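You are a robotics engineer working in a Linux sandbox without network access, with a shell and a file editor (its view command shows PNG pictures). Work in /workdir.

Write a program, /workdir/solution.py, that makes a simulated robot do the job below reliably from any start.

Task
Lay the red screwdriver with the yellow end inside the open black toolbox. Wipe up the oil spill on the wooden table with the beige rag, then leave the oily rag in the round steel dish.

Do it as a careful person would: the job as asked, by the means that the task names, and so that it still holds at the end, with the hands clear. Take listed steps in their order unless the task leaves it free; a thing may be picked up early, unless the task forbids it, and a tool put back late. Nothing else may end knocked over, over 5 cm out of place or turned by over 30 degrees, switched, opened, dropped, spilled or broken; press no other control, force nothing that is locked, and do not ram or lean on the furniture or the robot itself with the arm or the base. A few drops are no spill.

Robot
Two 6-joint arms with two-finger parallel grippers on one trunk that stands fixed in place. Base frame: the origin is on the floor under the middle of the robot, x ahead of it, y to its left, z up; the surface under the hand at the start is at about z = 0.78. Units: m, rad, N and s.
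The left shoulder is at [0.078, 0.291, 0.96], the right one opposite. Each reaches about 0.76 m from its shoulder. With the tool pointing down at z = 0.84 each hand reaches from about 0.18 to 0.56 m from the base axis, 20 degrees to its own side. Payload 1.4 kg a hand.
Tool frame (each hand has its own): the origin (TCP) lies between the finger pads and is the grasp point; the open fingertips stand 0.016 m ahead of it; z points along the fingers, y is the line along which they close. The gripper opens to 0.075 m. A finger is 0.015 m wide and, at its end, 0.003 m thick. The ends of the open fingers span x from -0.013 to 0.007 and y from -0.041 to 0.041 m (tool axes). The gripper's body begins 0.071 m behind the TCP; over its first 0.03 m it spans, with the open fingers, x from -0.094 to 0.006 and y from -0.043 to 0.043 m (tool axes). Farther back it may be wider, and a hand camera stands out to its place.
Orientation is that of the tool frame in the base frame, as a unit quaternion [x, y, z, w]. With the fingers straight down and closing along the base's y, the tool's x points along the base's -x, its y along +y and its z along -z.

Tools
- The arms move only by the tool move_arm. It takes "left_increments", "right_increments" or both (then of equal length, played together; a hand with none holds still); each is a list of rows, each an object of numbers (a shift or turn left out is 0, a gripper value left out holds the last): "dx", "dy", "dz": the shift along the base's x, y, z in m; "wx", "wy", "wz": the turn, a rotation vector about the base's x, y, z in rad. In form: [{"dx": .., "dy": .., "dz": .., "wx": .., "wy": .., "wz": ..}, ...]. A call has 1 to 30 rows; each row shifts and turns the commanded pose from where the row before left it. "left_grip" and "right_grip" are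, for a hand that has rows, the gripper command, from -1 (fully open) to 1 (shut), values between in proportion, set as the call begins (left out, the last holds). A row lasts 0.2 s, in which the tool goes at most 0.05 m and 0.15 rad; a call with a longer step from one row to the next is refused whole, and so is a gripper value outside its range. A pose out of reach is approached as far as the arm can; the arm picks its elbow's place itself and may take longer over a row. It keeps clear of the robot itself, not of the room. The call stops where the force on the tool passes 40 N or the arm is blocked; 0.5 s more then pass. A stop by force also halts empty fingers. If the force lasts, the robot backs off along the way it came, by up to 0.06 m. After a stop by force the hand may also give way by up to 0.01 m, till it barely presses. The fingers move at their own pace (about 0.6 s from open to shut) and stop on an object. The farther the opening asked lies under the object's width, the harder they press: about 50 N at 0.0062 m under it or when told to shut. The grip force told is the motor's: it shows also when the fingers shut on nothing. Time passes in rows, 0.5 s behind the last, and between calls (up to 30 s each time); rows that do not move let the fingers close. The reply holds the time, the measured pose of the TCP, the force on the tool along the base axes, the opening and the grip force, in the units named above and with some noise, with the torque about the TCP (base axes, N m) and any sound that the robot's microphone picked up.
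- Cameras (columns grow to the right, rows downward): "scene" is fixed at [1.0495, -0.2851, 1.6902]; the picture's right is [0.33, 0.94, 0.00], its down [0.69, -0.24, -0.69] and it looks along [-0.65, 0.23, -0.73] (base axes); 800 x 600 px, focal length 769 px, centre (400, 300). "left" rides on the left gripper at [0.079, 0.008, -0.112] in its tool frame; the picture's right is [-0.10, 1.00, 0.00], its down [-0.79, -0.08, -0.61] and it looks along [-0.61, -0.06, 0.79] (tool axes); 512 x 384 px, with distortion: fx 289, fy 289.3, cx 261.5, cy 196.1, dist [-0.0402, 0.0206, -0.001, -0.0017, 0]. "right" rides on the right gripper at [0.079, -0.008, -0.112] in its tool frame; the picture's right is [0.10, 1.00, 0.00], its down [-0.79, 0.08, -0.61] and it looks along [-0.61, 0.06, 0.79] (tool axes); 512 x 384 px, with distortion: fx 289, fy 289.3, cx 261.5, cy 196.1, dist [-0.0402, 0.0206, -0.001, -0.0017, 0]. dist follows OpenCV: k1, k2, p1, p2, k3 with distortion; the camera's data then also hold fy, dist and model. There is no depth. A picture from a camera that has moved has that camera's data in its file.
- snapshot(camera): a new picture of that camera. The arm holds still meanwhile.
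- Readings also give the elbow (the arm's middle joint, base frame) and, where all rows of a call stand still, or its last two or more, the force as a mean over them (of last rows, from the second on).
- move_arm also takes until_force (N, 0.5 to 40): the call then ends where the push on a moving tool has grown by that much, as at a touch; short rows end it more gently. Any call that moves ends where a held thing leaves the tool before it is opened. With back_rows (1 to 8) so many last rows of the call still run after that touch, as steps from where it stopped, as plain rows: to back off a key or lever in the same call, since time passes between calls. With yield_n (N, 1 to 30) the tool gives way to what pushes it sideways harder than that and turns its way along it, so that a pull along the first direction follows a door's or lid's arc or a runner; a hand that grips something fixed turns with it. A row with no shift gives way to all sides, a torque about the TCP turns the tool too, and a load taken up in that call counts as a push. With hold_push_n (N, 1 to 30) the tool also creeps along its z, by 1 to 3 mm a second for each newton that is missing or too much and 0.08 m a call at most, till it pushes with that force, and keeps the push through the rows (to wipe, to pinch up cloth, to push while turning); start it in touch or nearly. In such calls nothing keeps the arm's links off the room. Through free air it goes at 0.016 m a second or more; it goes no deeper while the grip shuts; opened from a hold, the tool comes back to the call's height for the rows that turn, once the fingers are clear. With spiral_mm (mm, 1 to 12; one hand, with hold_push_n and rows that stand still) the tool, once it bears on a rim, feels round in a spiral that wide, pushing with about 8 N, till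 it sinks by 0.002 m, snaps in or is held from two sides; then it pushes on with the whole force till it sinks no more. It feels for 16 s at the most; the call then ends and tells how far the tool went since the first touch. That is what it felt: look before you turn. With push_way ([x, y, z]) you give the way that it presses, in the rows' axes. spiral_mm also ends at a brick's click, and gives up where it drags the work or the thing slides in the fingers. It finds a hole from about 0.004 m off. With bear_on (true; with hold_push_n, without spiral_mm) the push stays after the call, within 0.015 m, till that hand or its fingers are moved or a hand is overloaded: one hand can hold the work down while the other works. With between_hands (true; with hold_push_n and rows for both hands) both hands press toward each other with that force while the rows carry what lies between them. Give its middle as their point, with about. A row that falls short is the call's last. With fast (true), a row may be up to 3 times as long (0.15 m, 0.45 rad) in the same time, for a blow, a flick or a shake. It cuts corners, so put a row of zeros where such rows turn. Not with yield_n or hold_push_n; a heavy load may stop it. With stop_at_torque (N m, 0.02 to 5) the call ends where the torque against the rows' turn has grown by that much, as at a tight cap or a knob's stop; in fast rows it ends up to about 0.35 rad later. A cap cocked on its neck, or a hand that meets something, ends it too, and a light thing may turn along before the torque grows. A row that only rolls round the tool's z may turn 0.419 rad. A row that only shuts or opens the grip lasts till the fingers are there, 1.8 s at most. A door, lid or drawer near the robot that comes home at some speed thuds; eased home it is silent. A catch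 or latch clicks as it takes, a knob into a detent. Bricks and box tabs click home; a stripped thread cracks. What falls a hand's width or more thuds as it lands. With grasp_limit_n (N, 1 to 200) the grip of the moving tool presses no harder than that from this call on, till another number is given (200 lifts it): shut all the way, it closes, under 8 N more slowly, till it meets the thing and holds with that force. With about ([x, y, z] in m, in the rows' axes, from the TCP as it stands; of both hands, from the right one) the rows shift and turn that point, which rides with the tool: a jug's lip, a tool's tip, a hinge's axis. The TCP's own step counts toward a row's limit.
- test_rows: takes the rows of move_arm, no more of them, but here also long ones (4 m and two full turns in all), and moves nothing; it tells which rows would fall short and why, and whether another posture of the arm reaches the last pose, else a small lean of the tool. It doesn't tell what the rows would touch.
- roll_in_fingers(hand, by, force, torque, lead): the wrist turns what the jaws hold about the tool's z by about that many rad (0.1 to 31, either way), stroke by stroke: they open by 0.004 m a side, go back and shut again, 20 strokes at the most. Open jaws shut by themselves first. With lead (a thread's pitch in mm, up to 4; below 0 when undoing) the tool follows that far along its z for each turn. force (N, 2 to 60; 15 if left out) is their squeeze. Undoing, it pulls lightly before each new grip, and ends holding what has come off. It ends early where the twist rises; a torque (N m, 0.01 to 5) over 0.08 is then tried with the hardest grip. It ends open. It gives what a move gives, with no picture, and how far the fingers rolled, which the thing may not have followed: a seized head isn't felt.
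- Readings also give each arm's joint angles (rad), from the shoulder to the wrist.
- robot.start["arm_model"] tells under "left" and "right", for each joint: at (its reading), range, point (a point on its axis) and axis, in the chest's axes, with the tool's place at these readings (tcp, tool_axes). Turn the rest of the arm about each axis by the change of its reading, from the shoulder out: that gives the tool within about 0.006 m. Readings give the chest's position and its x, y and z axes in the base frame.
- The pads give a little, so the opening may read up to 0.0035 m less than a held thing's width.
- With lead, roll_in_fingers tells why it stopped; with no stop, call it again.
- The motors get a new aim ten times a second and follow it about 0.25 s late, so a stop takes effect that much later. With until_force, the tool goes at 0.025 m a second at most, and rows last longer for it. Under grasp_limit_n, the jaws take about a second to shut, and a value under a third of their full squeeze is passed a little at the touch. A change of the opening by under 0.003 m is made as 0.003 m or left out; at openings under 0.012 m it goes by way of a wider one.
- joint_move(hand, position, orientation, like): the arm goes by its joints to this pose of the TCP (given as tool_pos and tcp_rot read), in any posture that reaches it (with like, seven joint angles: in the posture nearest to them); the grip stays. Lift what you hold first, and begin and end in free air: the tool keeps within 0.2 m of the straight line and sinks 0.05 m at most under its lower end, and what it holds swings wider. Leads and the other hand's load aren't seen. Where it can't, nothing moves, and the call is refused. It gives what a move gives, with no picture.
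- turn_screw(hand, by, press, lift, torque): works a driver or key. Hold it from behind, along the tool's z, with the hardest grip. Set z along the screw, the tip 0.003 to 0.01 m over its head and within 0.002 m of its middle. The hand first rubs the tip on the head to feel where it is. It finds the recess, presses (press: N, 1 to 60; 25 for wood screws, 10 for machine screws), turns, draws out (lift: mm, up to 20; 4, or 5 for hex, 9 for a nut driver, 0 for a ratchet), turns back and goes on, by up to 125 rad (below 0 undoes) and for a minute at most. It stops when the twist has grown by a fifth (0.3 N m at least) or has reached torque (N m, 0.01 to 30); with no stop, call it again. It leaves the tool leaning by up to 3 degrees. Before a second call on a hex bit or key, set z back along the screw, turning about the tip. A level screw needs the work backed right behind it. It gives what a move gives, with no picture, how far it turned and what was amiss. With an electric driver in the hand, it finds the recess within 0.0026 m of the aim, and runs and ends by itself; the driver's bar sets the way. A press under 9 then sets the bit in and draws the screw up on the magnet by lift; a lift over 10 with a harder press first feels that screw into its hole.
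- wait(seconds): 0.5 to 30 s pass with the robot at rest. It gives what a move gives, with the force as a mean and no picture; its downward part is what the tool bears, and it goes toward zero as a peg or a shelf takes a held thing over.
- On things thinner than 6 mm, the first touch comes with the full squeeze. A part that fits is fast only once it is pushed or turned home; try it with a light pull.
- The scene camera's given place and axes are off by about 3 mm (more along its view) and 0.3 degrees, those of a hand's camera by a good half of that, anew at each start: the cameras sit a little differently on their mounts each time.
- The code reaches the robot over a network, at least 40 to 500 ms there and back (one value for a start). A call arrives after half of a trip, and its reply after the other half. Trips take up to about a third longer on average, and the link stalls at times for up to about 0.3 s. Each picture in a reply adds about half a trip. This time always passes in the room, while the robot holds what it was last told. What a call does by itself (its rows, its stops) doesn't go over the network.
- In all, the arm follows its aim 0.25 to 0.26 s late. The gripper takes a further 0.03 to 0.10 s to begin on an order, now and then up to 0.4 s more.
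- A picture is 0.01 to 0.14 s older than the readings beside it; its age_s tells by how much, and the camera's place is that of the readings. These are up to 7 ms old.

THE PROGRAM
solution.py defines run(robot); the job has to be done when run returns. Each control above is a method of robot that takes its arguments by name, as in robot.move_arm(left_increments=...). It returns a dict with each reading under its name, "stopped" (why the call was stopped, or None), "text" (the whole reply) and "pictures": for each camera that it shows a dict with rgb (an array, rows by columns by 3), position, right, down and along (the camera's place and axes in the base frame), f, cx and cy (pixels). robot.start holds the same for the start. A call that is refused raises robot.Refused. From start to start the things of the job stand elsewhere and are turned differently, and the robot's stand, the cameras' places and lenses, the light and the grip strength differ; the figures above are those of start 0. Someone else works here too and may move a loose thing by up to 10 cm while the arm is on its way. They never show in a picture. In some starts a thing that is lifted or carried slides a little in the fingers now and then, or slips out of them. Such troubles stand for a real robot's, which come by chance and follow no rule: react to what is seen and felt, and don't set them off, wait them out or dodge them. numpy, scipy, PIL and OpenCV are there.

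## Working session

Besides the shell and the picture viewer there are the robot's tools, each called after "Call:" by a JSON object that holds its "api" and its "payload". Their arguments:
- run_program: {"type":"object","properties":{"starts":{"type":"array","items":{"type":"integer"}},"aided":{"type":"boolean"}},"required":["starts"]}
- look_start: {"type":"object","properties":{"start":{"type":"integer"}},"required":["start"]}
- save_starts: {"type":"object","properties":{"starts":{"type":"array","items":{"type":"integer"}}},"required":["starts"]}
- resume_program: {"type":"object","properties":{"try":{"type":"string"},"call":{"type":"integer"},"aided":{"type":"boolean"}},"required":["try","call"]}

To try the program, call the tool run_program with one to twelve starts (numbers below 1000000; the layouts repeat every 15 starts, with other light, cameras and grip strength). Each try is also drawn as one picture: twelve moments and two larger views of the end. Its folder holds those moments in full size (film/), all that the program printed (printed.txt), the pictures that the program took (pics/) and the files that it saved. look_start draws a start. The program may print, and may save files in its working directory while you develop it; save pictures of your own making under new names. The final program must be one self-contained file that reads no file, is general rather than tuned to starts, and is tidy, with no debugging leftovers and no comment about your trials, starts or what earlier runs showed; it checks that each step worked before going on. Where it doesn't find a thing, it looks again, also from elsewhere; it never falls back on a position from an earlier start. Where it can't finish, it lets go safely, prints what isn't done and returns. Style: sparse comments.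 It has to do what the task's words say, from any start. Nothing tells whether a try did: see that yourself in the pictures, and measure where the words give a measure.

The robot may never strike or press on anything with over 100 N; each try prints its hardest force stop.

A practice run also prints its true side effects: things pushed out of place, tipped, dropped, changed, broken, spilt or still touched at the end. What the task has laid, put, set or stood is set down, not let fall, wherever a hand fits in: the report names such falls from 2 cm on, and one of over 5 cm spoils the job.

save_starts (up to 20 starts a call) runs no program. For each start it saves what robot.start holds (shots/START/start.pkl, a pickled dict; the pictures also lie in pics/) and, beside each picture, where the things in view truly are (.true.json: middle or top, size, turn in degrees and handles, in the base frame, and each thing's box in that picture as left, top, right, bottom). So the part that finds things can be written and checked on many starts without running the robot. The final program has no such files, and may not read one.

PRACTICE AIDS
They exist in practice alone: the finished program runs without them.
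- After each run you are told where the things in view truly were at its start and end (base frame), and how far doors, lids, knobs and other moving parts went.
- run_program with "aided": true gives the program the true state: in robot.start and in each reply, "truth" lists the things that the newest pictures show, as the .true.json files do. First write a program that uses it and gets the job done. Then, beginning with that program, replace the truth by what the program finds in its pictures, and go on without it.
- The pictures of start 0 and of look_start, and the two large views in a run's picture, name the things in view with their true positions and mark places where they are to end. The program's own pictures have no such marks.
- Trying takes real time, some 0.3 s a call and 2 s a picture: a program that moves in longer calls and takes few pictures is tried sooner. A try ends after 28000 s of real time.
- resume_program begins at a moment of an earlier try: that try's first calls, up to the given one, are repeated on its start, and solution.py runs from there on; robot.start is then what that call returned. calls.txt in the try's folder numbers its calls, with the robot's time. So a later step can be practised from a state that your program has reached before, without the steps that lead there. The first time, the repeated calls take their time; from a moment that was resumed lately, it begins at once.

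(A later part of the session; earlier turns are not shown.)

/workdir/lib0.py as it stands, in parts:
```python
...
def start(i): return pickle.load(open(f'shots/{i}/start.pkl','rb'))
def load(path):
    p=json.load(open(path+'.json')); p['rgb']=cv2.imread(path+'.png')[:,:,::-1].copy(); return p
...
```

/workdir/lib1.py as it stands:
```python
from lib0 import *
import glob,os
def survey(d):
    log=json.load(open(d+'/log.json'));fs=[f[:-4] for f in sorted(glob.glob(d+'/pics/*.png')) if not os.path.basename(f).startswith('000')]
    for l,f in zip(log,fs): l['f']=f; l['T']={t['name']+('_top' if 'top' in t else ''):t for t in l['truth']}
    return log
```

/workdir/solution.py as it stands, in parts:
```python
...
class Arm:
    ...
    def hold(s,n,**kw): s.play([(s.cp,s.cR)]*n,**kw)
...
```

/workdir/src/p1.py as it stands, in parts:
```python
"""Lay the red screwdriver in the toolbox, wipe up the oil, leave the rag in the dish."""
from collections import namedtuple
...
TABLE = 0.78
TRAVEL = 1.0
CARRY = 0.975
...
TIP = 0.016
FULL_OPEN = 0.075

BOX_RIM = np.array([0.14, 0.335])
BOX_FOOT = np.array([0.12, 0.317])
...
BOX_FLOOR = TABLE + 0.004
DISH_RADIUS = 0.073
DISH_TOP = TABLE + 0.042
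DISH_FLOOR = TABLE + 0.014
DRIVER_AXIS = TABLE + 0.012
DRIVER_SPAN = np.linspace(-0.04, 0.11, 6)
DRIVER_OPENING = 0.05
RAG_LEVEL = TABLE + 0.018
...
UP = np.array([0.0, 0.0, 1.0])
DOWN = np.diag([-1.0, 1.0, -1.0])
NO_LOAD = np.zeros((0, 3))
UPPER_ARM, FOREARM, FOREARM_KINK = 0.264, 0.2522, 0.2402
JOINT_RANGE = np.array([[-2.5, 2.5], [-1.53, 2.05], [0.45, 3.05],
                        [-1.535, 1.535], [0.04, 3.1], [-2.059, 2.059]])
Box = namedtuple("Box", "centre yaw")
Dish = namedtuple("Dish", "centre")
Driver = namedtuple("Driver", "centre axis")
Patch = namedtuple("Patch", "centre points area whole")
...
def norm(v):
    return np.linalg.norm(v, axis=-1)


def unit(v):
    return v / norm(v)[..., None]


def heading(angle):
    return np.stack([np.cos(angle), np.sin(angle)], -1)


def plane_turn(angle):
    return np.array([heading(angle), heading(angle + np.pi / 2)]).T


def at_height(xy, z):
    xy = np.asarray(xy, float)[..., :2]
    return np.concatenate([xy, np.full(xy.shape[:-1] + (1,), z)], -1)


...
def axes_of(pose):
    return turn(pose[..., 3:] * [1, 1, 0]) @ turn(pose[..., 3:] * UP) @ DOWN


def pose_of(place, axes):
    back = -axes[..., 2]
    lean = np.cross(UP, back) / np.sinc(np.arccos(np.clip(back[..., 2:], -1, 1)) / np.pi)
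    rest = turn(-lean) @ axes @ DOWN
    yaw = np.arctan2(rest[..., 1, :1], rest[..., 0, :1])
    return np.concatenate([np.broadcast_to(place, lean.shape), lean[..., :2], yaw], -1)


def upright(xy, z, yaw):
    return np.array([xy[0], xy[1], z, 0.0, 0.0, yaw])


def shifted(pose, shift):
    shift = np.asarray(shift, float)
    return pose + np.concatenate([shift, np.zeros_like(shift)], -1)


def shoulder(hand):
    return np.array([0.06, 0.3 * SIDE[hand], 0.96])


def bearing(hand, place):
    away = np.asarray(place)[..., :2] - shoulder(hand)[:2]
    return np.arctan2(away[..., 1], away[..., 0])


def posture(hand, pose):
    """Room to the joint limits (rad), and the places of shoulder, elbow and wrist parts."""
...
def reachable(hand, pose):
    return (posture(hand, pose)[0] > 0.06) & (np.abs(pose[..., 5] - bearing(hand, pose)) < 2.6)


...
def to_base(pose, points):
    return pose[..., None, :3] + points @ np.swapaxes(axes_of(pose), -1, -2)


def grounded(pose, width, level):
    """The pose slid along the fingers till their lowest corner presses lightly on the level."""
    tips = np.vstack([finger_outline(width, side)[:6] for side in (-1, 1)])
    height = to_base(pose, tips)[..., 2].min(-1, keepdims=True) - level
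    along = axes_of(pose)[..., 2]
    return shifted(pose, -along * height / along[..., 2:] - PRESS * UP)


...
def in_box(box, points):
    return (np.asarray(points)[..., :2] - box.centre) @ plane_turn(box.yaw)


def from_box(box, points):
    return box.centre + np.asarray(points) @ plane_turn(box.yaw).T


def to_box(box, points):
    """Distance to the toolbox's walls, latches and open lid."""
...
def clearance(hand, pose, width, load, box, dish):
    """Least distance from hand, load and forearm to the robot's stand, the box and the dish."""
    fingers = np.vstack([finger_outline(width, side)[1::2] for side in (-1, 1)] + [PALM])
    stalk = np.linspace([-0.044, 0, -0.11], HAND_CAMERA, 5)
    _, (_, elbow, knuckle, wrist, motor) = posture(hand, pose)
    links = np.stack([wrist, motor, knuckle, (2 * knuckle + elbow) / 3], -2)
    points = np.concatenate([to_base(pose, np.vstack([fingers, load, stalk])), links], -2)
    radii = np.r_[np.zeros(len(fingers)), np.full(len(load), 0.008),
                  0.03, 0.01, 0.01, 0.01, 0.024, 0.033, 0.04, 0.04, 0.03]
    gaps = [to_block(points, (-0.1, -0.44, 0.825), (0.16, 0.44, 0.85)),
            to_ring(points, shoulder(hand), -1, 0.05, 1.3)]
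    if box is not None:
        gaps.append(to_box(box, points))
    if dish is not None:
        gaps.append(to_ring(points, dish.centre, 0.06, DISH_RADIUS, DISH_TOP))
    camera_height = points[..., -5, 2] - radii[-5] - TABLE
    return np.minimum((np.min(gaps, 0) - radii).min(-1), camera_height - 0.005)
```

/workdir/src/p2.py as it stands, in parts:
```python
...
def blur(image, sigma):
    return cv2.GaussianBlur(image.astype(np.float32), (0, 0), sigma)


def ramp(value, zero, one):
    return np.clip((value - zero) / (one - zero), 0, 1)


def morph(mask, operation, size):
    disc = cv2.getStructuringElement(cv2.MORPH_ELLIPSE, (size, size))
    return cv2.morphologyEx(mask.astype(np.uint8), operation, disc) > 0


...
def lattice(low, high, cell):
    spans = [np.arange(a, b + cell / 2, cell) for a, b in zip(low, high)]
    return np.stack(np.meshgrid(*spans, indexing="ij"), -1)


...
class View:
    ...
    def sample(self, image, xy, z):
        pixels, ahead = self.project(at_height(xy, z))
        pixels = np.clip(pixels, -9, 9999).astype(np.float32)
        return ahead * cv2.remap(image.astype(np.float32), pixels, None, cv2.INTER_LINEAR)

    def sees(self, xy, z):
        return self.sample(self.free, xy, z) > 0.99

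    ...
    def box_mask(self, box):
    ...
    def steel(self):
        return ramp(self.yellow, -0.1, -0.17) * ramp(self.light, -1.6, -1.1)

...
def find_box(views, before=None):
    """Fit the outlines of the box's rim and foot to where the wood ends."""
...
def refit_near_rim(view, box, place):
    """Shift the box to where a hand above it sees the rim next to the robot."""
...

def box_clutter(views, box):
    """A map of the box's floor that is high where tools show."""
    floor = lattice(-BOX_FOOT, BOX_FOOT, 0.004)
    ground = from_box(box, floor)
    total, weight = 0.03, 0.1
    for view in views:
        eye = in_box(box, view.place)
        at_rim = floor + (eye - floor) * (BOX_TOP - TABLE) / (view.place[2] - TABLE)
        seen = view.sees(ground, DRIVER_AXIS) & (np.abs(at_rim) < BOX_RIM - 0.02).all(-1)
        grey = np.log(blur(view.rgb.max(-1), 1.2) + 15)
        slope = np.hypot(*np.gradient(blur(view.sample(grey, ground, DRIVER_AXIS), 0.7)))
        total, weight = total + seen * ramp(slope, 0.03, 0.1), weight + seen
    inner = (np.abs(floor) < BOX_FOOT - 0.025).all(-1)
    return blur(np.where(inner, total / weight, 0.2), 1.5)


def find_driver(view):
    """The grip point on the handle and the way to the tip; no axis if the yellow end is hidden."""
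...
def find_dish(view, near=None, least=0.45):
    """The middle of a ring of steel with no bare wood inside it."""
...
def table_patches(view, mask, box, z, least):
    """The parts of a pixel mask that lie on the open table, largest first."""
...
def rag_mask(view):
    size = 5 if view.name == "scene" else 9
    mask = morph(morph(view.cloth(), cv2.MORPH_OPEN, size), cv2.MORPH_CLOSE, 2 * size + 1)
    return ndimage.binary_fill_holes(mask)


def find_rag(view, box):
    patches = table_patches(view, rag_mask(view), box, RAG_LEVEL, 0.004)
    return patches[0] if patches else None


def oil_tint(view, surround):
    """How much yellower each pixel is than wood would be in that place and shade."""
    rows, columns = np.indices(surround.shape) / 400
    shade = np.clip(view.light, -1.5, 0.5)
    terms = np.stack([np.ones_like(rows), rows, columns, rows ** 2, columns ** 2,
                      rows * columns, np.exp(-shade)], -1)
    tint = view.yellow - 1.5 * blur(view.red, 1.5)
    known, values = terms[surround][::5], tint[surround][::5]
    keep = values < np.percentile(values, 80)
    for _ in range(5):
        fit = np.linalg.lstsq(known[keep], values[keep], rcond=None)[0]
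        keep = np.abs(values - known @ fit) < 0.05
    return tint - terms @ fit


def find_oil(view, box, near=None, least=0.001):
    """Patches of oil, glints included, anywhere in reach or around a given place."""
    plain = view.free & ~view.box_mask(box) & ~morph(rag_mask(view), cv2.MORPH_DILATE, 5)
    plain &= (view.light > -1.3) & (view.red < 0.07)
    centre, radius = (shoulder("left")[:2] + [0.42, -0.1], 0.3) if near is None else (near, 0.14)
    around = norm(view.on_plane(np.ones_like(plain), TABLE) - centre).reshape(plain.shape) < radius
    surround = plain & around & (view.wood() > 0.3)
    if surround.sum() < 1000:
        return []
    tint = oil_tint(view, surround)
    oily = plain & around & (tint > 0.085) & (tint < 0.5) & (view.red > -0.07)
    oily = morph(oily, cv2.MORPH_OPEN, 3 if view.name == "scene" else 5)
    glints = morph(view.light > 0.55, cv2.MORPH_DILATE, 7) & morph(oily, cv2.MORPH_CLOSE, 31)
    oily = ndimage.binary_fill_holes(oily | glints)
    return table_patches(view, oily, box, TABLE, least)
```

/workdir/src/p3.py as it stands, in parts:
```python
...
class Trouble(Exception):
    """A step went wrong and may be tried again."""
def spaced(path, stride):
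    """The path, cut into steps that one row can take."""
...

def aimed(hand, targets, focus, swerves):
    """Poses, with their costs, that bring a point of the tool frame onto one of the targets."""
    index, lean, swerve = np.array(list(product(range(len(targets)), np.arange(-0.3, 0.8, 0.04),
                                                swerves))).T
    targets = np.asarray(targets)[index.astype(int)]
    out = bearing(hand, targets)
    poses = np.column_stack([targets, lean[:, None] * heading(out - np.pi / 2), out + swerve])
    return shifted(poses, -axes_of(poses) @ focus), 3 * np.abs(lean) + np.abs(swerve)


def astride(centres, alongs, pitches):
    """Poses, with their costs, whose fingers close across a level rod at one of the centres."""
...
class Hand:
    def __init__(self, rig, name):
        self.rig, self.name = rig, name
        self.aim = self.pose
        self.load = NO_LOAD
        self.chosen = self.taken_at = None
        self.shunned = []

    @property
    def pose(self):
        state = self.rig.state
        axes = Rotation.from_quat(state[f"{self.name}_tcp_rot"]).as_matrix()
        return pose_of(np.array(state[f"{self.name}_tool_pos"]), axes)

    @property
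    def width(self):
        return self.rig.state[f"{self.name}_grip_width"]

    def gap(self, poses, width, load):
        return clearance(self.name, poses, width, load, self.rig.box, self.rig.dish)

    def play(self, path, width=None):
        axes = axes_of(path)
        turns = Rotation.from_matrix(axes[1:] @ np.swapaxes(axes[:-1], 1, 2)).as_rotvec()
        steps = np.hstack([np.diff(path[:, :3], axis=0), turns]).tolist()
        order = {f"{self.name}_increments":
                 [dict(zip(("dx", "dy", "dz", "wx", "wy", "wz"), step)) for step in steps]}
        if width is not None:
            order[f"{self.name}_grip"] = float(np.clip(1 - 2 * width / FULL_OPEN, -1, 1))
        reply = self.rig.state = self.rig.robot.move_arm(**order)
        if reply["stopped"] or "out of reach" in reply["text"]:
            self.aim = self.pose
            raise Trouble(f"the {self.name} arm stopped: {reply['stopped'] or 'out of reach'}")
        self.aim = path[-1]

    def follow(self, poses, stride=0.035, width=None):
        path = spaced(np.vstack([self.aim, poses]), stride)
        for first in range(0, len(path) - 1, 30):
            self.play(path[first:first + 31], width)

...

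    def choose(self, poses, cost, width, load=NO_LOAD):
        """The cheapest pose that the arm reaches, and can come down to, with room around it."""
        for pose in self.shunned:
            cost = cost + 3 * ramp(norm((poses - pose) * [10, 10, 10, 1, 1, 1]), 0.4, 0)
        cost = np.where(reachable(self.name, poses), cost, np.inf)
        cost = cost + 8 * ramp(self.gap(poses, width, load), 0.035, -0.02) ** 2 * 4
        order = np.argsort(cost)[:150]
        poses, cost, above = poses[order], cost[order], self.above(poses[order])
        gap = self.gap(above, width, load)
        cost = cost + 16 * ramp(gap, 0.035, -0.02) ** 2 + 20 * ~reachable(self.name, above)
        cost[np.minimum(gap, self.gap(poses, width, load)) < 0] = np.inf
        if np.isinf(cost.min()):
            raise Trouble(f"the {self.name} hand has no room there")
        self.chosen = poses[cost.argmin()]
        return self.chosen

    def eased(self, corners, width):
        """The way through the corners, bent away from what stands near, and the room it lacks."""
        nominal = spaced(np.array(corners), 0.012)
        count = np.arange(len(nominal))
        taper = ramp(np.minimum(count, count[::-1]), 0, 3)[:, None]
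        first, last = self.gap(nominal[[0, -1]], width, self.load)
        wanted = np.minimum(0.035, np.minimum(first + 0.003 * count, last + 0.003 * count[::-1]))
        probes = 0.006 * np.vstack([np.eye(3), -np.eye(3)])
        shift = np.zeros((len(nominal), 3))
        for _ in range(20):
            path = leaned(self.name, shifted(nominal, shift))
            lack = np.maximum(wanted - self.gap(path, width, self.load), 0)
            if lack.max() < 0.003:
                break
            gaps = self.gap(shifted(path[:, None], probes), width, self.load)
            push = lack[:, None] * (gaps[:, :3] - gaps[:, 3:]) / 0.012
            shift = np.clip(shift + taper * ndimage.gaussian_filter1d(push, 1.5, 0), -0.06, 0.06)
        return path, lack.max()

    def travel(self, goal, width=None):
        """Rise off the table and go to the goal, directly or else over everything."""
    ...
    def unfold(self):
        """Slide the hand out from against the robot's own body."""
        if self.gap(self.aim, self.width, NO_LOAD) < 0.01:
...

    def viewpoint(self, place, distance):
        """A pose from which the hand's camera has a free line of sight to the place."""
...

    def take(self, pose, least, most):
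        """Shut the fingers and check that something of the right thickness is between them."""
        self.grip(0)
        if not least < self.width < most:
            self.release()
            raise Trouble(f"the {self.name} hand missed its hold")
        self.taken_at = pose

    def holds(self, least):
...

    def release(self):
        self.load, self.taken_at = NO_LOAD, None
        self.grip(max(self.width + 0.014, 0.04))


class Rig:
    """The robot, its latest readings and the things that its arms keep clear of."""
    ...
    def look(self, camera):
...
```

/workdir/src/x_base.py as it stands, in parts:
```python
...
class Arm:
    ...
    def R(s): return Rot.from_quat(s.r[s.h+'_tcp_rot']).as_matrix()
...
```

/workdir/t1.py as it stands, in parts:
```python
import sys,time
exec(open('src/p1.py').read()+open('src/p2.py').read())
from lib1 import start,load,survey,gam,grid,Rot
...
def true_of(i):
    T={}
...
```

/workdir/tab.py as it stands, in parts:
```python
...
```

View /workdir/v/a.png

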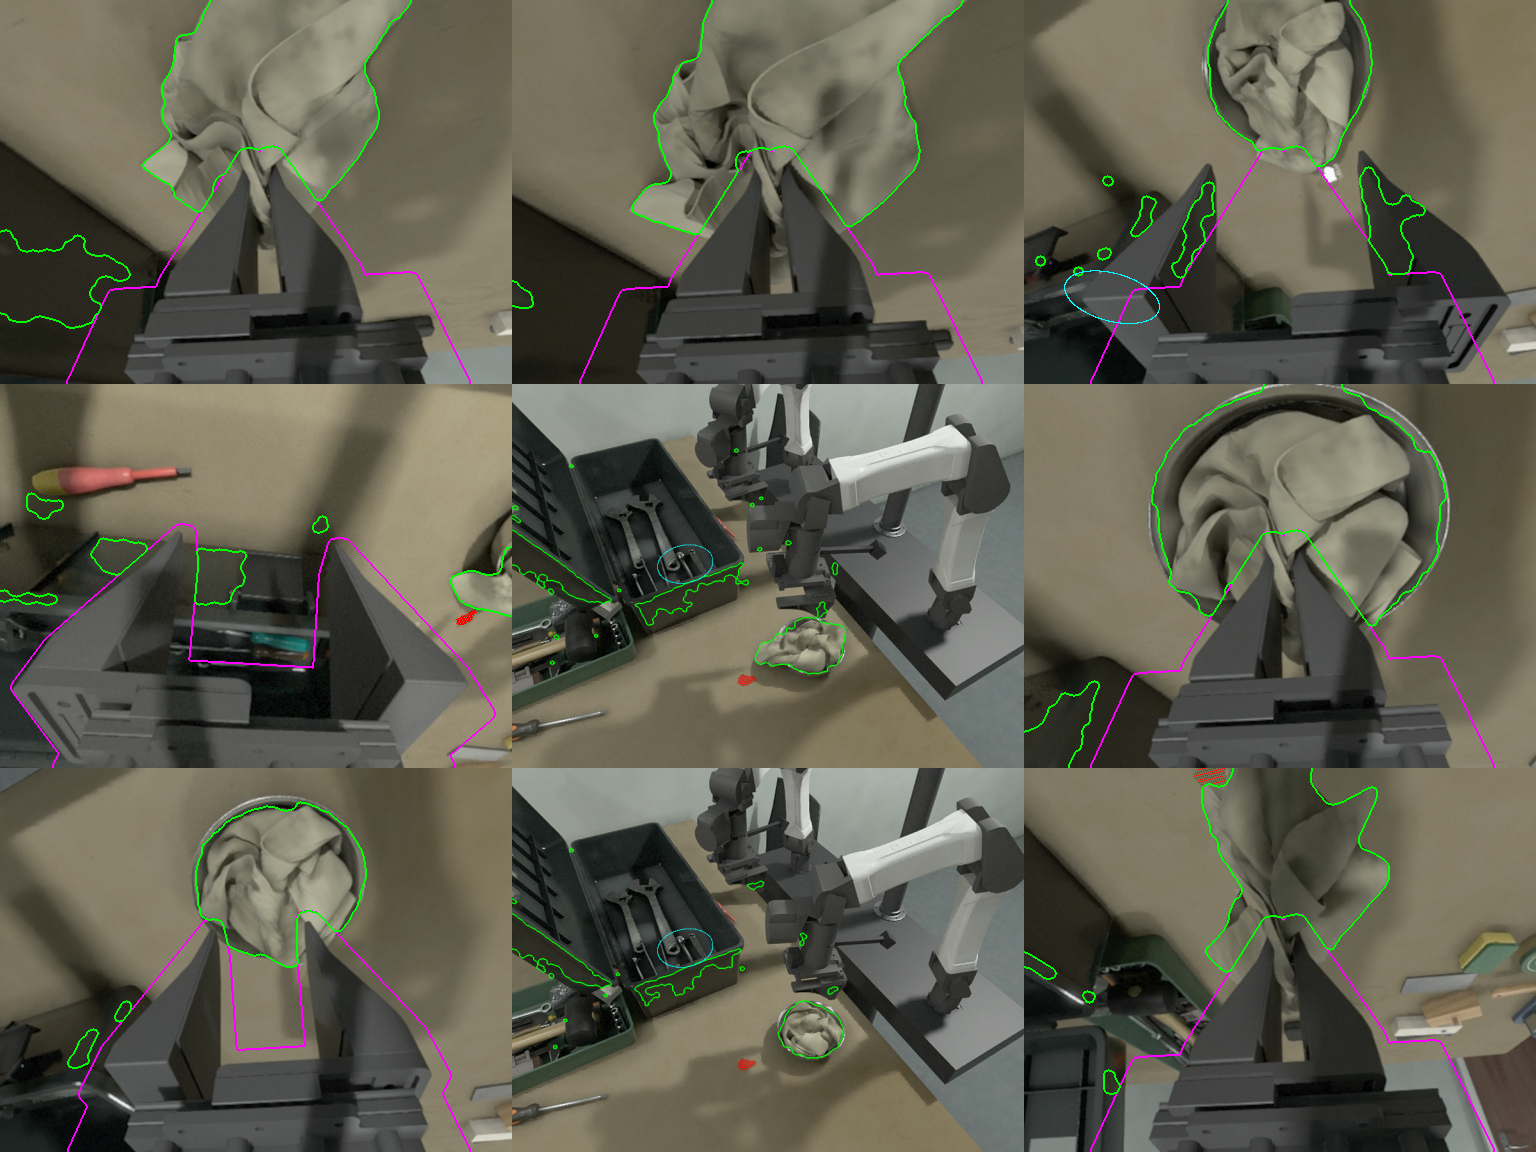

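```bash
cd /workdir && python3 - <<'EOF'
s=open('src/p2.py').read()
s=s.replace('''def oil_tint(''','''def overhang(view, box, dish):
    """The share of the outline of rag and dish together that no rim could hold."""
    filled = morph(rag_mask(view) | (view.steel() > 0.5), cv2.MORPH_CLOSE, 9)
    for patch in table_patches(view, filled, box, DISH_TOP, 0.008):
        points = patch.points[patch.points[:, 0] > STAND_FRONT + 0.02][::3]
        if (norm(points - dish.centre) < 0.02).any():
            centres = lattice(dish.centre - 0.024, dish.centre + 0.024, 0.004).reshape(-1, 1, 2)
            return (norm(points - centres) > DISH_RADIUS + 0.006).mean(1).min()
    return 1.0


def bare_table(view, box):
    return view.free & ~view.box_mask(box) & ~morph(rag_mask(view), cv2.MORPH_DILATE, 5)


def oil_tint(''')
s=s.replace('''    plain = view.free & ~view.box_mask(box) & ~morph(rag_mask(view), cv2.MORPH_DILATE, 5)
    plain &= (view.light > -1.3) & (view.red < 0.07)
''','''    plain = bare_table(view, box) & (view.light > -1.3) & (view.red < 0.07)
''')
open('src/p2.py','w').write(s)
s=open('src/p1.py').read()
s=s.replace("FULL_OPEN = 0.075\n","FULL_OPEN = 0.075\nSTAND_FRONT = 0.16\n").replace("(0.16, 0.44, 0.85)","(STAND_FRONT, 0.44, 0.85)")
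s=s.replace("NO_LOAD = np.zeros((0, 3))\n","NO_LOAD = np.zeros((0, 3))\nSTILL = np.zeros((1, 3))\n")
open('src/p1.py','w').write(s)
s=open('src/p3.py').read()
old=s[s.index('    def choose('):s.index('    def eased(')]
s=s.replace(old,'''    def choose(self, poses, cost, width, load=NO_LOAD, sweep=STILL):
        """The cheapest pose that the arm can come down to and sweep about from with room."""
        for pose in self.shunned:
            cost = cost + 3 * ramp(norm((poses - pose) * [10, 10, 10, 1, 1, 1]), 0.4, 0)
        fit = reachable(self.name, shifted(poses[:, None], sweep)).all(1)
        poses, cost = poses[fit], cost[fit]
        if fit.any():
            cost = cost + crowding(self.gap(shifted(poses[:, None], sweep), width, load).min(1))
            best = np.argsort(cost)[:150]
            poses, above = poses[best], self.above(poses[best])
            cost = cost[best] + crowding(self.gap(above, width, load))
            cost[~reachable(self.name, above)] += 20
        if not np.isfinite(cost).any():
            raise Trouble(f"the {self.name} hand has no room there")
        self.chosen = poses[cost.argmin()]
        return self.chosen

''')
s=s.replace('''def aimed(''','''def crowding(gap):
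    return np.where(gap > -0.003, 10 * ramp(gap, 0.035, -0.003) ** 2, np.inf)


def aimed(''')
s=s.replace('''        self.chosen = self.taken_at = None
''','''        self.chosen = self.taken_at = None
        self.least = 0
''')
old=s[s.index('        if reply["stopped"] or'):s.index('    def follow(')]
s=s.replace(old,'''        stop = reply["stopped"] or ("out of reach" in reply["text"] and "out of reach")
        self.aim = self.pose if stop else path[-1]
        if self.holding and self.width < self.least:
            self.load, self.taken_at, self.chosen = NO_LOAD, None, None
            raise Trouble(f"the {self.name} hand lost its hold")
        if stop:
            raise Trouble(f"the {self.name} arm stopped: {stop}")

''')
s=s.replace('''    def gap(self''','''    @property
    def holding(self):
        return self.taken_at is not None

    def gap(self''')
old=s[s.index('        self.taken_at = pose\n'):s.index('    def release(')]
s=s.replace(old,'''        self.taken_at, self.least = pose, 0.6 * least

''')
open('src/p3.py','w').write(s)
EOF
cat > src/p4.py <<'EOF'


# The job

LOOKOUTS = {
    "left": [(0.27, 0.33, -0.4), (0.36, 0.2, -0.2), (0.3, 0.1, -0.8), (0.44, 0.33, -0.3),
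             (0.44, 0.1, 0.0), (0.3, 0.42, 0.2)],
    "right": [(0.27, -0.3, 0.4), (0.29, -0.38, 1.5), (0.29, -0.2, 1.5), (0.28, -0.05, 1.2),
              (0.28, -0.3, -1.4), (0.42, -0.03, 0.8)],
}


def strokes(radius):
    """Two crossing zigzags that cover a disc."""
    offsets = np.linspace(-radius, radius, int(2 * radius / 0.022) + 2)
    zigzag = np.array([(offset, end * (-1) ** i * np.sqrt((radius + 0.015) ** 2 - offset ** 2))
                       for i, offset in enumerate(offsets) for end in (-1, 1)])
    return np.vstack([zigzag, zigzag[:, ::-1]])


def coil():
    """A sinking, narrowing spiral that winds a hanging cloth up under the hand."""
    done = np.linspace(0, 1, 61)
    round_ = 0.055 * ramp(done, 1, 0.6)[:, None] * heading(6 * np.pi * done)
    return np.column_stack([round_, 0.135 - 0.12 * done])


class Job(Rig):
    def __init__(self, robot):
        super().__init__(robot)
        self.surveyed = []
        self.spill = self.oil = None
        self.driver_laid = self.rag_laid = False

    def lookouts(self, hand):
        poses = [upright(place, TRAVEL, yaw) for *place, yaw in LOOKOUTS[hand.name]]
        if hand is self.right and self.box is not None:
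            poses[2:2] = [upright(from_box(self.box, (-0.05, along)), TRAVEL, yaw)
                          for along, yaw in ((0.05, 1.5), (-0.13, 1.5), (-0.1, -1.5))]
        return poses

    def park(self, hand):
        hand.travel(self.lookouts(hand)[0])
        return True

    def views(self, hand):
        """Ever more views: from where the arms stand, from the survey, then from elsewhere."""
        yield from map(self.look, ("scene", hand.name))
        yield from self.surveyed
        for lookout in self.lookouts(hand):
            hand.travel(lookout)
            yield from map(self.look, (hand.name, "scene"))

    def views_past_rag(self, place):
        """Views of a place while the left hand holds the rag up beside it."""
        out, base = bearing("left", place), shoulder("left")[:2]
        spots = place + np.array([[0, 0.18], [0, -0.18], [-0.04, 0.23]]) @ plane_turn(out).T
        spots = base + unit(spots - base) * np.minimum(norm(spots - base), 0.48)[:, None]
        for spot in sorted(spots, key=lambda spot: spot[1] > 0.45):
            if to_box(self.box, at_height(spot, DISH_TOP)) > 0.1:
                self.left.travel(upright(spot, CARRY, out))
                yield [self.look("left"), self.look("scene")]

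    def inspect(self, hand, place, distance):
        hand.travel(hand.viewpoint(place, distance), FULL_OPEN)
        return self.look(hand.name)

    def locate(self, hand, name, finder, distance, sure=lambda found: True):
        """Follow up each sighting of a thing till the hand's camera has it close and central."""
        tried = []
        for found in map(finder, self.views(hand)):
            while found and all(norm(found.centre - place) > 0.03 for place in tried):
                tried.append(found.centre)
                try:
                    found = finder(self.inspect(hand, found.centre, distance))
                except Trouble:
                    break
                if found and sure(found) and norm(found.centre - tried[-1]) < 0.045:
                    return found
        raise Trouble(f"the {name} was not found")

    def survey(self):
        if not self.surveyed:
            self.surveyed = [self.view(camera, self.state) for camera in self.wood_colours]
            self.box, self.dish = find_box(self.surveyed), find_dish(self.surveyed[0])
        for hand in (self.left, self.right):
            hand.unfold()
            self.park(hand)
        self.surveyed += map(self.look, self.wood_colours)
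        for lookout in self.lookouts(self.right)[1:]:
            self.right.travel(lookout)
            self.surveyed += map(self.look, ("right", "scene"))
            self.box = find_box(self.surveyed)
            if self.box is not None:
                return True
        return False

    def boxed(self, driver):
        return bool(driver) and (np.abs(in_box(self.box, driver.centre)) < BOX_FOOT).all()

    def take_driver(self, driver):
        hand = self.right
        for _ in range(4):
            poses, cost = astride([driver.centre], [driver.axis, -driver.axis],
                                  np.linspace(-0.7, 0.7, 15))
            level = BOX_FLOOR if self.boxed(driver) else TABLE
            grasp = hand.choose(grounded(poses, DRIVER_OPENING, level),
                                cost + 0.3 * np.abs(poses[:, 5] - hand.aim[5]), DRIVER_OPENING)
            hand.travel(hand.above(grasp), DRIVER_OPENING)
            planned, driver = driver, find_driver(self.look("right"))
            if not driver or driver.axis is None:
                raise Trouble("the screwdriver is no longer there")
            if norm(driver.centre - planned.centre) < 0.012 and driver.axis @ planned.axis > 0.99:
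                break
        else:
            raise Trouble("the hand could not be lined up with the screwdriver")
        grasp = shifted(grasp, at_height(driver.centre - planned.centre, 0))
        hand.follow(grasp, 0.014)
        seen = find_driver(self.look("right"))
        if not seen or seen.axis is None or norm(seen.centre - driver.centre) > 0.02:
            raise Trouble("the screwdriver is not between the fingers")
        hand.take(grasp, 0.015, 0.034)
        body = at_height(seen.centre + DRIVER_SPAN[:, None] * planned.axis, DRIVER_AXIS)
        hand.load = (body - hand.pose[:3]) @ axes_of(grasp) * [1, 0, 1]
        self.driver_laid = False

    def berth(self, views):
        """Where the held screwdriver can lie lengthwise in the box, on as few tools as may be."""
        hand, box = self.right, self.box
        spots = from_box(box, lattice((-0.09, -0.15), (0.0, 0.15), 0.01)[:, ::3].reshape(-1, 2))
        lengthwise = heading(box.yaw + np.pi / 2)
        body = hand.load[-1] - hand.load[0]
        poses, cost = astride(spots, [lengthwise, -lengthwise], [np.arctan(body[2] / body[0])])
        poses = grounded(poses, hand.width, BOX_FLOOR)
        cost += 8 * box_clutter(views, box, to_base(poses, hand.load)).mean(1)
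        cost += 0.5 * np.abs(poses[:, 5] - hand.aim[5]) + 3 * np.abs(in_box(box, poses)[:, 1])
        return hand.choose(poses, cost, 0.04, hand.load)

    def lay_driver(self):
        hand = self.right
        for _ in range(3):
            hand.travel(hand.above(self.berth([]), 0.185))
            views = [self.look("right"), self.look("scene")]
            box = find_box(views, self.box)
            if box is None or norm(box.centre - self.box.centre) < 0.03:
                break
            self.box = box
        self.box = refit_near_rim(views[0], self.box, hand.aim)
        pose = self.berth(views)
        hand.travel(hand.above(pose))
        hand.follow(pose, 0.012)
        if hand.pose[2] > pose[2] + 0.03:
            raise Trouble("something is in the way in the toolbox")
        hand.release()
        self.driver_laid = True
        hand.follow(hand.above(pose), 0.02)

    def stow_driver(self):
        if not self.right.holding:
            driver = self.locate(self.right, "screwdriver", find_driver, 0.3,
                                 lambda found: found.axis is not None)
            if self.boxed(driver) and (self.driver_laid or len(self.right.shunned) > 2):
                return True
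            self.take_driver(driver)
        self.lay_driver()
        return self.boxed(find_driver(self.look("right")))

    def find_spill(self):
        def largest(view):
            return next(iter(find_oil(view, self.box)), None)

        overviews = [view for view in self.surveyed if view.name == "scene"]
        whole = [patch for patch in map(largest, overviews) if patch and patch.whole]
        if whole:
            return max(whole, key=lambda patch: patch.area)
        return self.locate(self.left, "oil", largest, 0.27)

    def oil_left(self, view):
        """The points of the spill that still show, and a mask of those that are out of sight."""
        spill = self.spill
        patches = [patch.points for patch in find_oil(view, self.box, spill.centre, 6e-5)
                   if norm(spill.points - patch.centre).min() < 0.035]
        hidden = view.sample(bare_table(view, self.box), spill.points[None], TABLE)[0] < 0.5
        return np.vstack([np.zeros((0, 2)), *patches]), hidden

    def track_dish(self, views, least=0.45):
        """Whether the dish shows; if it has been moved, its new place is taken."""
        for view in views:
            dish = find_dish(view, self.dish.centre, least)
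            if dish:
                if norm(dish.centre - self.dish.centre) > 0.025:
                    self.dish = dish
                return True
        return False

    def take_rag(self):
        hand = self.left
        rag = self.locate(hand, "rag", lambda view: find_rag(view, self.box), 0.36)
        targets = rag.points[(np.round(rag.points / 0.002) % 7 == 0).all(1)]
        cover = (norm(targets[:, None] - rag.points) < 0.03).sum(1)
        poses, cost = aimed("left", at_height(targets, TABLE), TIP * UP, (-1, -0.5, 0, 0.5, 1))
        fitness = 60 * norm(targets - rag.centre) + 10 * (1 - cover / cover.max())
        cost += np.repeat(fitness, len(poses) // len(targets))
        in_dish = norm(poses[:, :2] - self.dish.centre)[:, None] < DISH_RADIUS
        opening = 0.055 if norm(rag.centre - self.dish.centre) < DISH_RADIUS else FULL_OPEN
        pinch = hand.choose(grounded(poses, opening, np.where(in_dish, DISH_FLOOR, TABLE)),
                            cost, opening)
        hand.travel(hand.above(pinch), opening)
        view = self.look("left")
        seen = view.sees(rag.points[None], RAG_LEVEL)
        if view.sample(rag_mask(view), rag.points[None], RAG_LEVEL)[seen].sum() < 0.7 * seen.sum():
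            raise Trouble("the rag is no longer there")
        hand.follow(pinch, 0.016)
        hand.take(pinch, 0.0015, 0.03)
        self.rag_laid = False
        self.lift_rag()

    def lift_rag(self):
        hand, base = self.left, shoulder("left")[:2]
        away = hand.aim[:2] - base
        hand.travel(upright(base + unit(away) * min(norm(away), 0.52), CARRY, hand.aim[5]))

    def wipe(self):
        hand = self.left
        centre, radius = cv2.minEnclosingCircle(self.oil.astype(np.float32))
        track = spaced(at_height(centre + strokes(radius + 0.006), 0), 0.01)[:, :2]
        away = track - self.dish.centre
        track += unit(away) * np.maximum(DISH_RADIUS + 0.03 - norm(away), 0)[:, None]
        sweep = at_height(track - centre, 0)
        poses, cost = aimed("left", [at_height(centre, TABLE)], TIP * UP, np.linspace(-1.5, 1.5, 11))
        pose = hand.choose(grounded(poses, hand.width, TABLE), cost, hand.width, sweep=sweep[::4])
        hand.travel(hand.above(pose, 0.15))
        hand.follow([hand.above(pose), pose], 0.025)
        hand.follow([*shifted(pose, sweep), pose], 0.022)
        self.lift_rag()
        unseen = True
        for views in self.views_past_rag(self.spill.centre):
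            left, hidden = zip(*map(self.oil_left, views))
            self.oil, unseen = np.vstack(left), unseen & np.all(hidden, 0)
            if len(self.oil) or unseen.mean() < 0.1:
                break

    def lay_rag(self):
        hand = self.left
        if not any(map(self.track_dish, self.views_past_rag(self.dish.centre))):
            self.dish = next(filter(None, map(find_dish, self.views(hand))), self.dish)
        dish = None
        while dish is not self.dish:
            dish = self.dish
            poses, cost = aimed("left", [at_height(dish.centre, DISH_TOP - 0.002)], 0 * UP,
                                np.linspace(-1.8, 1.8, 13))
            pose = hand.choose(poses, cost, hand.width, sweep=coil()[::3])
            hand.travel(hand.above(shifted(pose, coil()[0]), 0.02))
            self.track_dish([self.look("scene")])
        hand.follow([*shifted(pose, coil()), pose], 0.03)
        hand.release()
        self.rag_laid = True
        hand.follow(hand.above(pose, 0.09), 0.025)

    def clean_up(self):
        hand = self.left
        if self.spill is None:
            self.dish = self.locate(hand, "dish", find_dish, 0.27)
            self.spill = self.find_spill()
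            self.oil = self.spill.points
        if not hand.holding:
            self.take_rag()
        for _ in range(3):
            if len(self.oil):
                self.track_dish([self.look("scene")])
                self.wipe()
        self.lay_rag()
        view = self.inspect(hand, self.dish.centre, 0.3)
        self.rag_laid = overhang(view, self.box, self.dish) < 0.1
        if not self.rag_laid:
            self.track_dish([view], 0.2)
        self.oil = self.oil_left(self.inspect(hand, self.spill.centre, 0.27))[0]
        return self.rag_laid and not len(self.oil)

    def persist(self, hand, step, tries):
        for _ in range(tries):
            hand.chosen = None
            try:
                if step():
                    return True
            except (Trouble, self.robot.Refused) as trouble:
                print(f"Trying again: {trouble}.")
                if hand.chosen is not None:
                    hand.shunned.append(hand.chosen)
        return False

    def withdraw(self, hand):
        """Put back what the hand still holds and take the hand away."""
        if hand.holding:
            hand.travel(hand.above(hand.taken_at))
            hand.follow(hand.taken_at, 0.012)
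            hand.release()
        return self.park(hand)

    def work(self, hand, step, tries):
        done = self.persist(hand, step, tries)
        self.persist(hand, lambda: self.withdraw(hand), 3)
        return done


def run(robot):
    job = Job(robot)
    if not job.persist(job.right, job.survey, 3):
        print("Not done: the toolbox was not found, so nothing was touched.")
        return
    if not job.work(job.right, job.stow_driver, 8):
        print("Not done: the screwdriver is not in the toolbox.")
    job.work(job.left, job.clean_up, 6)
    if job.oil is None or len(job.oil):
        print("Not done: the oil is not all wiped up.")
    if not job.rag_laid:
        print("Not done: the rag is not in the dish.")
EOF
cat > src/dbg.py <<'EOF'


import json as _json, time as _time, traceback as _tb
np.set_printoptions(precision=3, suppress=True, linewidth=200)
_log = open("log.txt", "w"); _meta = []
def _say(*a): print(*a, file=_log, flush=True)
def _short(x):
    if isinstance(x, Patch): return f"Patch({x.centre} {x.area*1e4:.1f} {x.whole})"
    if isinstance(x, list): return "[" + " ".join(map(_short, x)) + "]"
    return str(x)
def _wrap(name):
    f = globals()[name]
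    def g(*a, **k):
        t = _time.process_time(); r = f(*a, **k); _say(f"      {name} {getattr(a[0],'tag','')} -> {_short(r)} ({_time.process_time()-t:.1f}s)"); return r
    globals()[name] = g
for _n in "find_box refit_near_rim find_driver find_dish find_rag find_oil overhang".split(): _wrap(_n)
def _wrapm(cls, name):
    f = getattr(cls, name)
    def g(self, *a, **k):
        _say(f"== {name}"); return f(self, *a, **k)
    setattr(cls, name, g)
for _n in "survey take_driver lay_driver stow_driver take_rag wipe lay_rag clean_up withdraw locate".split(): _wrapm(Job, _n)
_calls = [0]
class _Spy:
    def __init__(s, r): s.r = r; s.start = r.start; s.Refused = r.Refused
    def snapshot(s, **k): _calls[0] += 1; return s.r.snapshot(**k)
    def move_arm(s, **k): _calls[0] += 1; return s.r.move_arm(**k)
_play = Hand.play
def _p(self, path, width=None):
    try: _play(self, path, width)
    finally:
        r = self.rig.state
        extra = [l for l in r['text'].split('\n') if l and not l.startswith(('t:', 'left_', 'right_', 'chest'))]
        gap = self.gap(path, self.width, self.load).min()
        _say(f"{_calls[0]} t{r['t']} {self.name[0]} n{len(path)-1} to {path[-1]} err {np.round((self.pose-path[-1])[:3]*1000)} F {r[self.name+'_wrist_force']} w {self.width} gap {gap:.3f}", r['stopped'] or '', extra or '')
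Hand.play = _p
_view = Rig.view
def _v(self, camera, reply):
    v = _view(self, camera, reply); v.tag = f"{_calls[0]:03d}_{camera}"
    _meta.append(dict(tag=v.tag, hands={h.name: [h.pose.tolist(), h.width, h.load.tolist()] for h in (self.left, self.right)},
                      box=self.box and [self.box.centre.tolist(), float(self.box.yaw)], dish=self.dish and self.dish.centre.tolist(),
                      spill=getattr(self, 'spill', None) and self.spill.centre.tolist()))
    _json.dump(_meta, open("meta.json", "w"))
    for t in reply.get('truth', []):
        if t['name'] in ('rag', 'insulated flat screwdriver', 'steel parts dish'): _say("      truth", t['name'], t.get('centre'), t.get('yaw'), t.get('tilt'))
    return v
Rig.view = _v
_run = run
def run(robot):
    try: _run(_Spy(robot))
    except Exception: _say(_tb.format_exc()); raise
    print("calls", _calls[0], "cpu", round(_time.process_time()))
EOF
cat > build.sh <<'EOF'
#!/bin/bash
# build.sh [extra files]: concatenates src/p1..p4 (+ extras) into solution.py
cd /workdir; cat src/p1.py src/p2.py src/p3.py src/p4.py $(for x in "$@"; do echo src/$x.py; done) > solution.py; python3 -m py_compile solution.py
EOF
chmod +x build.sh
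python3 - <<'EOF'
s=open('/workdir/src/p2.py').read()
s=s.replace('''def box_clutter(views, box):
    """A map of the box's floor that is high where tools show."""''','''def box_clutter(views, box, places):
    """From 0 where the box's floor shows bare at the places to 1 where tools lie."""''')
s=s.replace('''    return blur(np.where(inner, total / weight, 0.2), 1.5)
''','''    cells = np.moveaxis(in_box(box, places) + BOX_FOOT, -1, 0) / 0.004
    return ndimage.map_coordinates(blur(np.where(inner, total / weight, 0.2), 3), cells, cval=1)
''')
open('/workdir/src/p2.py','w').write(s)
EOF
./build.sh dbg
```

```text
(no output)
```

```bash
cd /workdir && cat > fake.py <<'EOF'
import sys,time,os
os.environ['OMP_NUM_THREADS']='1';os.environ['OPENBLAS_NUM_THREADS']='1'
exec(''.join(open(f'src/p{i}.py').read() for i in (1,2,3,4)))
from t1 import start,true_of
np.set_printoptions(precision=3,suppress=True,linewidth=200)
V=int(os.environ.get('V',0))
class Fake:
    class Refused(Exception): pass
    def __init__(s,i,T):
        s.start=start(i);s.st=dict(s.start);s.T=T;s.rows={'left':0,'right':0};s.worst=(9,'');s.room=9
    def snapshot(s,camera): return {}
    def move_arm(s,**k):
        h='left' if 'left_increments' in k else 'right';st=s.st=dict(s.st)
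        p=np.array(st[h+'_tool_pos']);R=Rotation.from_quat(st[h+'_tcp_rot']);P=[]
        assert 1<=len(k[h+'_increments'])<=30
        for r in k[h+'_increments']:
            v=np.array(list(r.values()));assert norm(v[:3])<.05 and norm(v[3:])<.15,v
            p=p+v[:3];R=Rotation.from_rotvec(v[3:])*R;P.append(pose_of(p,R.as_matrix()))
        P=np.array(P);s.rows[h]+=len(P)+4
        st[h+'_tool_pos']=p;st[h+'_tcp_rot']=R.as_quat()
        if h+'_grip' in k:
            w=.075*(1-k[h+'_grip'])/2
            if w<.001: w=.025 if h=='right' else .007
            elif h=='right' and st[h+'_grip_width']==.025: s.T['grip']=p[:2];s.place=P[-1]
            st[h+'_grip_width']=w
            if w in(.025,.007): setattr(s,h,P[-1])
        H=getattr(JOB,h);g=clearance(h,P,st[h+'_grip_width'],H.load,Box(s.T['box'],0),Dish(s.T['dish'])).min();room=posture(h,P)[0].min()
        fn=[f.function for f in __import__('inspect').stack(0)][2:6]
        if 'unfold' not in fn: s.worst=min(s.worst,(round(float(g),3),'/'.join(fn[1:3])));s.room=min(s.room,room)
        if V: print(h,len(P),P[-1],'gap %.3f room %.2f'%(g,room),fn)
        return st
class FV:
    name='scene'
    def sees(s,p,z): return np.ones(p.shape[:-1],bool)
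    def sample(s,i,p,z): return np.ones(p.shape[:-1])
def ell(c,a,b):
    g=lattice((0.12,-.25),(.98,.62),.002).reshape(-1,2);p=g[norm((g-c)/[a,b])<1];return Patch(p.mean(0),p,len(p)*4e-6,True)
Rig.view=lambda s,c,r:FV()
find_box=lambda v,b=None:Box(R.T['box'],0.);refit_near_rim=lambda v,b,p:b
box_clutter=lambda v,b,p:1.*((in_box(b,p)[...,0]>-.05)|(in_box(b,p)[...,1]>.09))*bool(v)*.5
find_driver=lambda v:Driver(R.T['grip'],R.T['axis']);find_dish=lambda v,*a:Dish(R.T['dish'])
find_rag=lambda v,b:ell(R.T['rag']+[.015,0],.12,.085);find_oil=lambda v,b,near=None,l=0:[ell(R.T['oil'],.043,.04)] if near is None else []
rag_mask=bare_table=lambda *a:None;overhang=lambda *a:0
_i=Job.__init__
def init(s,r):
    global JOB;JOB=s;_i(s,r)
Job.__init__=init
def moved(T,rng):
    while 1:
        U=dict(T);mv=lambda:rng.uniform(.03,.1)*heading(rng.uniform(0,7))
        for k in('grip','dish','rag'): U[k]=T[k]+mv()
        U['axis']=heading(rng.uniform(0,7));sd=U['grip']+np.linspace(-.048,.119,9)[:,None]*U['axis']
        B=Box(T['box'],0)
        if (np.abs(in_box(B,sd))<BOX_FOOT+.04).all(1).any() or sd[:,0].min()<.15 or U['grip'][0]<.19 or norm(sd-U['dish']).min()<.1: continue
        if U['dish'][0]<.23 or norm(U['dish']-U['oil'])<.13 or norm(U['dish']-U['rag'])<.2 or to_box(B,at_height(U['dish'],.8))<.08: continue
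        return U
for i in map(int,sys.argv[1:]):
    T=true_of(i%15)
    if i>=15: T=moved(T,np.random.default_rng(i))
    T0=dict(T);R=Fake(i%15,T);t=time.time();run(R);g=lambda n:getattr(R,n,np.zeros(6))
    print(i,R.rows,'worst',R.worst,'room %.2f'%R.room,'%.0fs'%(time.time()-t),'grasp',g('right')[2:],'place',g('place')[:2]-T['box'],g('place')[3:],'pinch',g('left')[:2]-T['rag'],g('left')[3:],{k:T0[k] for k in T0} if V else '')
EOF
V=1 python3 fake.py 0
```

```text
left 6 [ 0.27  0.33  1.   -0.    0.   -0.4 ] gap 0.062 room 0.14 ['follow', 'travel', 'park', 'survey']
right 6 [ 0.27 -0.3   1.    0.    0.    0.4 ] gap 0.061 room 0.14 ['follow', 'travel', 'park', 'survey']
right 10 [ 0.29 -0.38  1.   -0.    0.    1.5 ] gap 0.072 room 0.13 ['follow', 'travel', 'survey', 'persist']
right 9 [ 0.235 -0.195  0.952  0.01  -0.017  0.539] gap 0.041 room 0.15 ['follow', 'travel', 'inspect', 'locate']
right 4 [ 0.264 -0.178  0.859  0.034 -0.117  0.894] gap 0.036 room 0.46 ['follow', 'travel', 'take_driver', 'stow_driver']
right 5 [ 0.264 -0.178  0.794  0.034 -0.117  0.894] gap 0.034 room 0.65 ['follow', 'take_driver', 'stow_driver', 'persist']
right 4 [ 0.264 -0.178  0.794  0.034 -0.117  0.894] gap 0.034 room 0.65 ['grip', 'take', 'take_driver', 'stow_driver']
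right 4 [ 0.264 -0.178  0.859  0.034 -0.117  0.894] gap 0.042 room 0.68 ['follow', 'travel', 'lay_driver', 'stow_driver']
right 14 [ 0.52  -0.441  0.981  0.053 -0.153  1.571] gap 0.031 room 0.10 ['follow', 'travel', 'lay_driver', 'stow_driver']
right 4 [ 0.48  -0.471  0.861  0.1    0.     1.571] gap 0.036 room 0.16 ['follow', 'travel', 'lay_driver', 'stow_driver']
right 6 [ 0.48  -0.471  0.796  0.1    0.     1.571] gap 0.029 room 0.16 ['follow', 'lay_driver', 'stow_driver', 'persist']
right 4 [ 0.48  -0.471  0.796  0.1    0.     1.571] gap 0.026 room 0.16 ['grip', 'release', 'lay_driver', 'stow_driver']
right 4 [ 0.48  -0.471  0.861  0.1    0.     1.571] gap 0.028 room 0.16 ['follow', 'lay_driver', 'stow_driver', 'persist']
right 14 [ 0.27 -0.3   1.    0.    0.    0.4 ] gap 0.033 room 0.07 ['follow', 'travel', 'park', 'withdraw']
left 7 [ 0.258  0.12   0.925 -0.013 -0.015 -0.739] gap 0.057 room 0.18 ['follow', 'travel', 'inspect', 'locate']
left 8 [ 0.526  0.174  0.983 -0.078 -0.29  -0.265] gap 0.094 room 0.13 ['follow', 'travel', 'inspect', 'locate']
left 5 [ 0.622  0.142  0.857 -0.13  -0.462 -0.274] gap 0.116 room 0.12 ['follow', 'travel', 'take_rag', 'clean_up']
left 5 [ 0.622  0.142  0.792 -0.114 -0.404 -0.274] gap 0.059 room 0.07 ['follow', 'take_rag', 'clean_up', 'persist']
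left 4 [ 0.622  0.142  0.792 -0.114 -0.404 -0.274] gap 0.059 room 0.07 ['grip', 'take', 'take_rag', 'clean_up']
left 4 [ 0.622  0.142  0.857 -0.13  -0.462 -0.274] gap 0.073 room 0.10 ['follow', 'travel', 'lift_rag', 'take_rag']
left 4 [ 0.561  0.159  0.975 -0.114 -0.404 -0.274] gap 0.147 room 0.12 ['follow', 'travel', 'lift_rag', 'take_rag']
left 4 [ 0.5    0.058  0.942 -0.164 -0.298 -0.503] gap 0.141 room 0.22 ['follow', 'travel', 'wipe', 'clean_up']
left 7 [ 0.5    0.058  0.792 -0.164 -0.298 -0.503] gap 0.049 room 0.46 ['follow', 'wipe', 'clean_up', 'persist']
left 30 [ 0.529  0.08   0.792 -0.164 -0.298 -0.503] gap 0.032 room 0.35 ['follow', 'wipe', 'clean_up', 'persist']
left 30 [ 0.49   0.068  0.792 -0.164 -0.298 -0.503] gap 0.032 room 0.10 ['follow', 'wipe', 'clean_up', 'persist']
left 16 [ 0.5    0.058  0.792 -0.164 -0.298 -0.503] gap 0.032 room 0.56 ['follow', 'wipe', 'clean_up', 'persist']
left 4 [ 0.5    0.058  0.857 -0.164 -0.298 -0.503] gap 0.062 room 0.69 ['follow', 'travel', 'lift_rag', 'wipe']
left 4 [ 0.5    0.058  0.975 -0.174 -0.315 -0.503] gap 0.106 room 0.16 ['follow', 'travel', 'lift_rag', 'wipe']
left 5 [ 0.534  0.222  0.975 -0.042 -0.257 -0.503] gap 0.168 room 0.11 ['follow', 'travel', 'views_past_rag', 'wipe']
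left 4 [ 0.395  0.238  0.975  0.     0.    -0.739] gap 0.169 room 0.15 ['follow', 'travel', 'views_past_rag', 'lay_rag']
left 5 [ 0.329  0.105  0.975  0.013  0.015 -0.739] gap 0.137 room 0.13 ['follow', 'travel', 'lay_rag', 'clean_up']
left 30 [ 0.274  0.105  0.82   0.013  0.015 -0.739] gap 0.025 room 0.22 ['follow', 'lay_rag', 'clean_up', 'persist']
left 4 [ 0.274  0.105  0.82   0.013  0.015 -0.739] gap 0.021 room 0.78 ['grip', 'release', 'lay_rag', 'clean_up']
left 4 [ 0.274  0.105  0.91   0.013  0.015 -0.739] gap 0.033 room 0.44 ['follow', 'lay_rag', 'clean_up', 'persist']
left 2 [ 0.249  0.128  0.952 -0.013 -0.015 -0.739] gap 0.093 room 0.34 ['follow', 'travel', 'inspect', 'clean_up']
left 7 [ 0.473  0.073  0.921 -0.068 -0.123 -0.503] gap 0.097 room 0.14 ['follow', 'travel', 'inspect', 'clean_up']
left 10 [ 0.27  0.33  1.    0.    0.   -0.4 ] gap 0.071 room 0.14 ['follow', 'travel', 'park', 'withdraw']
0 {'left': 305, 'right': 140} worst (0.021, 'release/lay_rag') room 0.07 1s grasp [ 0.794  0.034 -0.117  0.894] place [-0.05  -0.031] [0.1   0.    1.571] pinch [ 0.001 -0.002] [-0.114 -0.404 -0.274] {'rag': array([0.621, 0.144]), 'oil': array([0.505, 0.055]), 'dish': array([0.274, 0.105]), 'box': array([ 0.53, -0.44]), 'grip': array([ 0.265, -0.178]), 'axis': array([0.629, 0.777])}
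```

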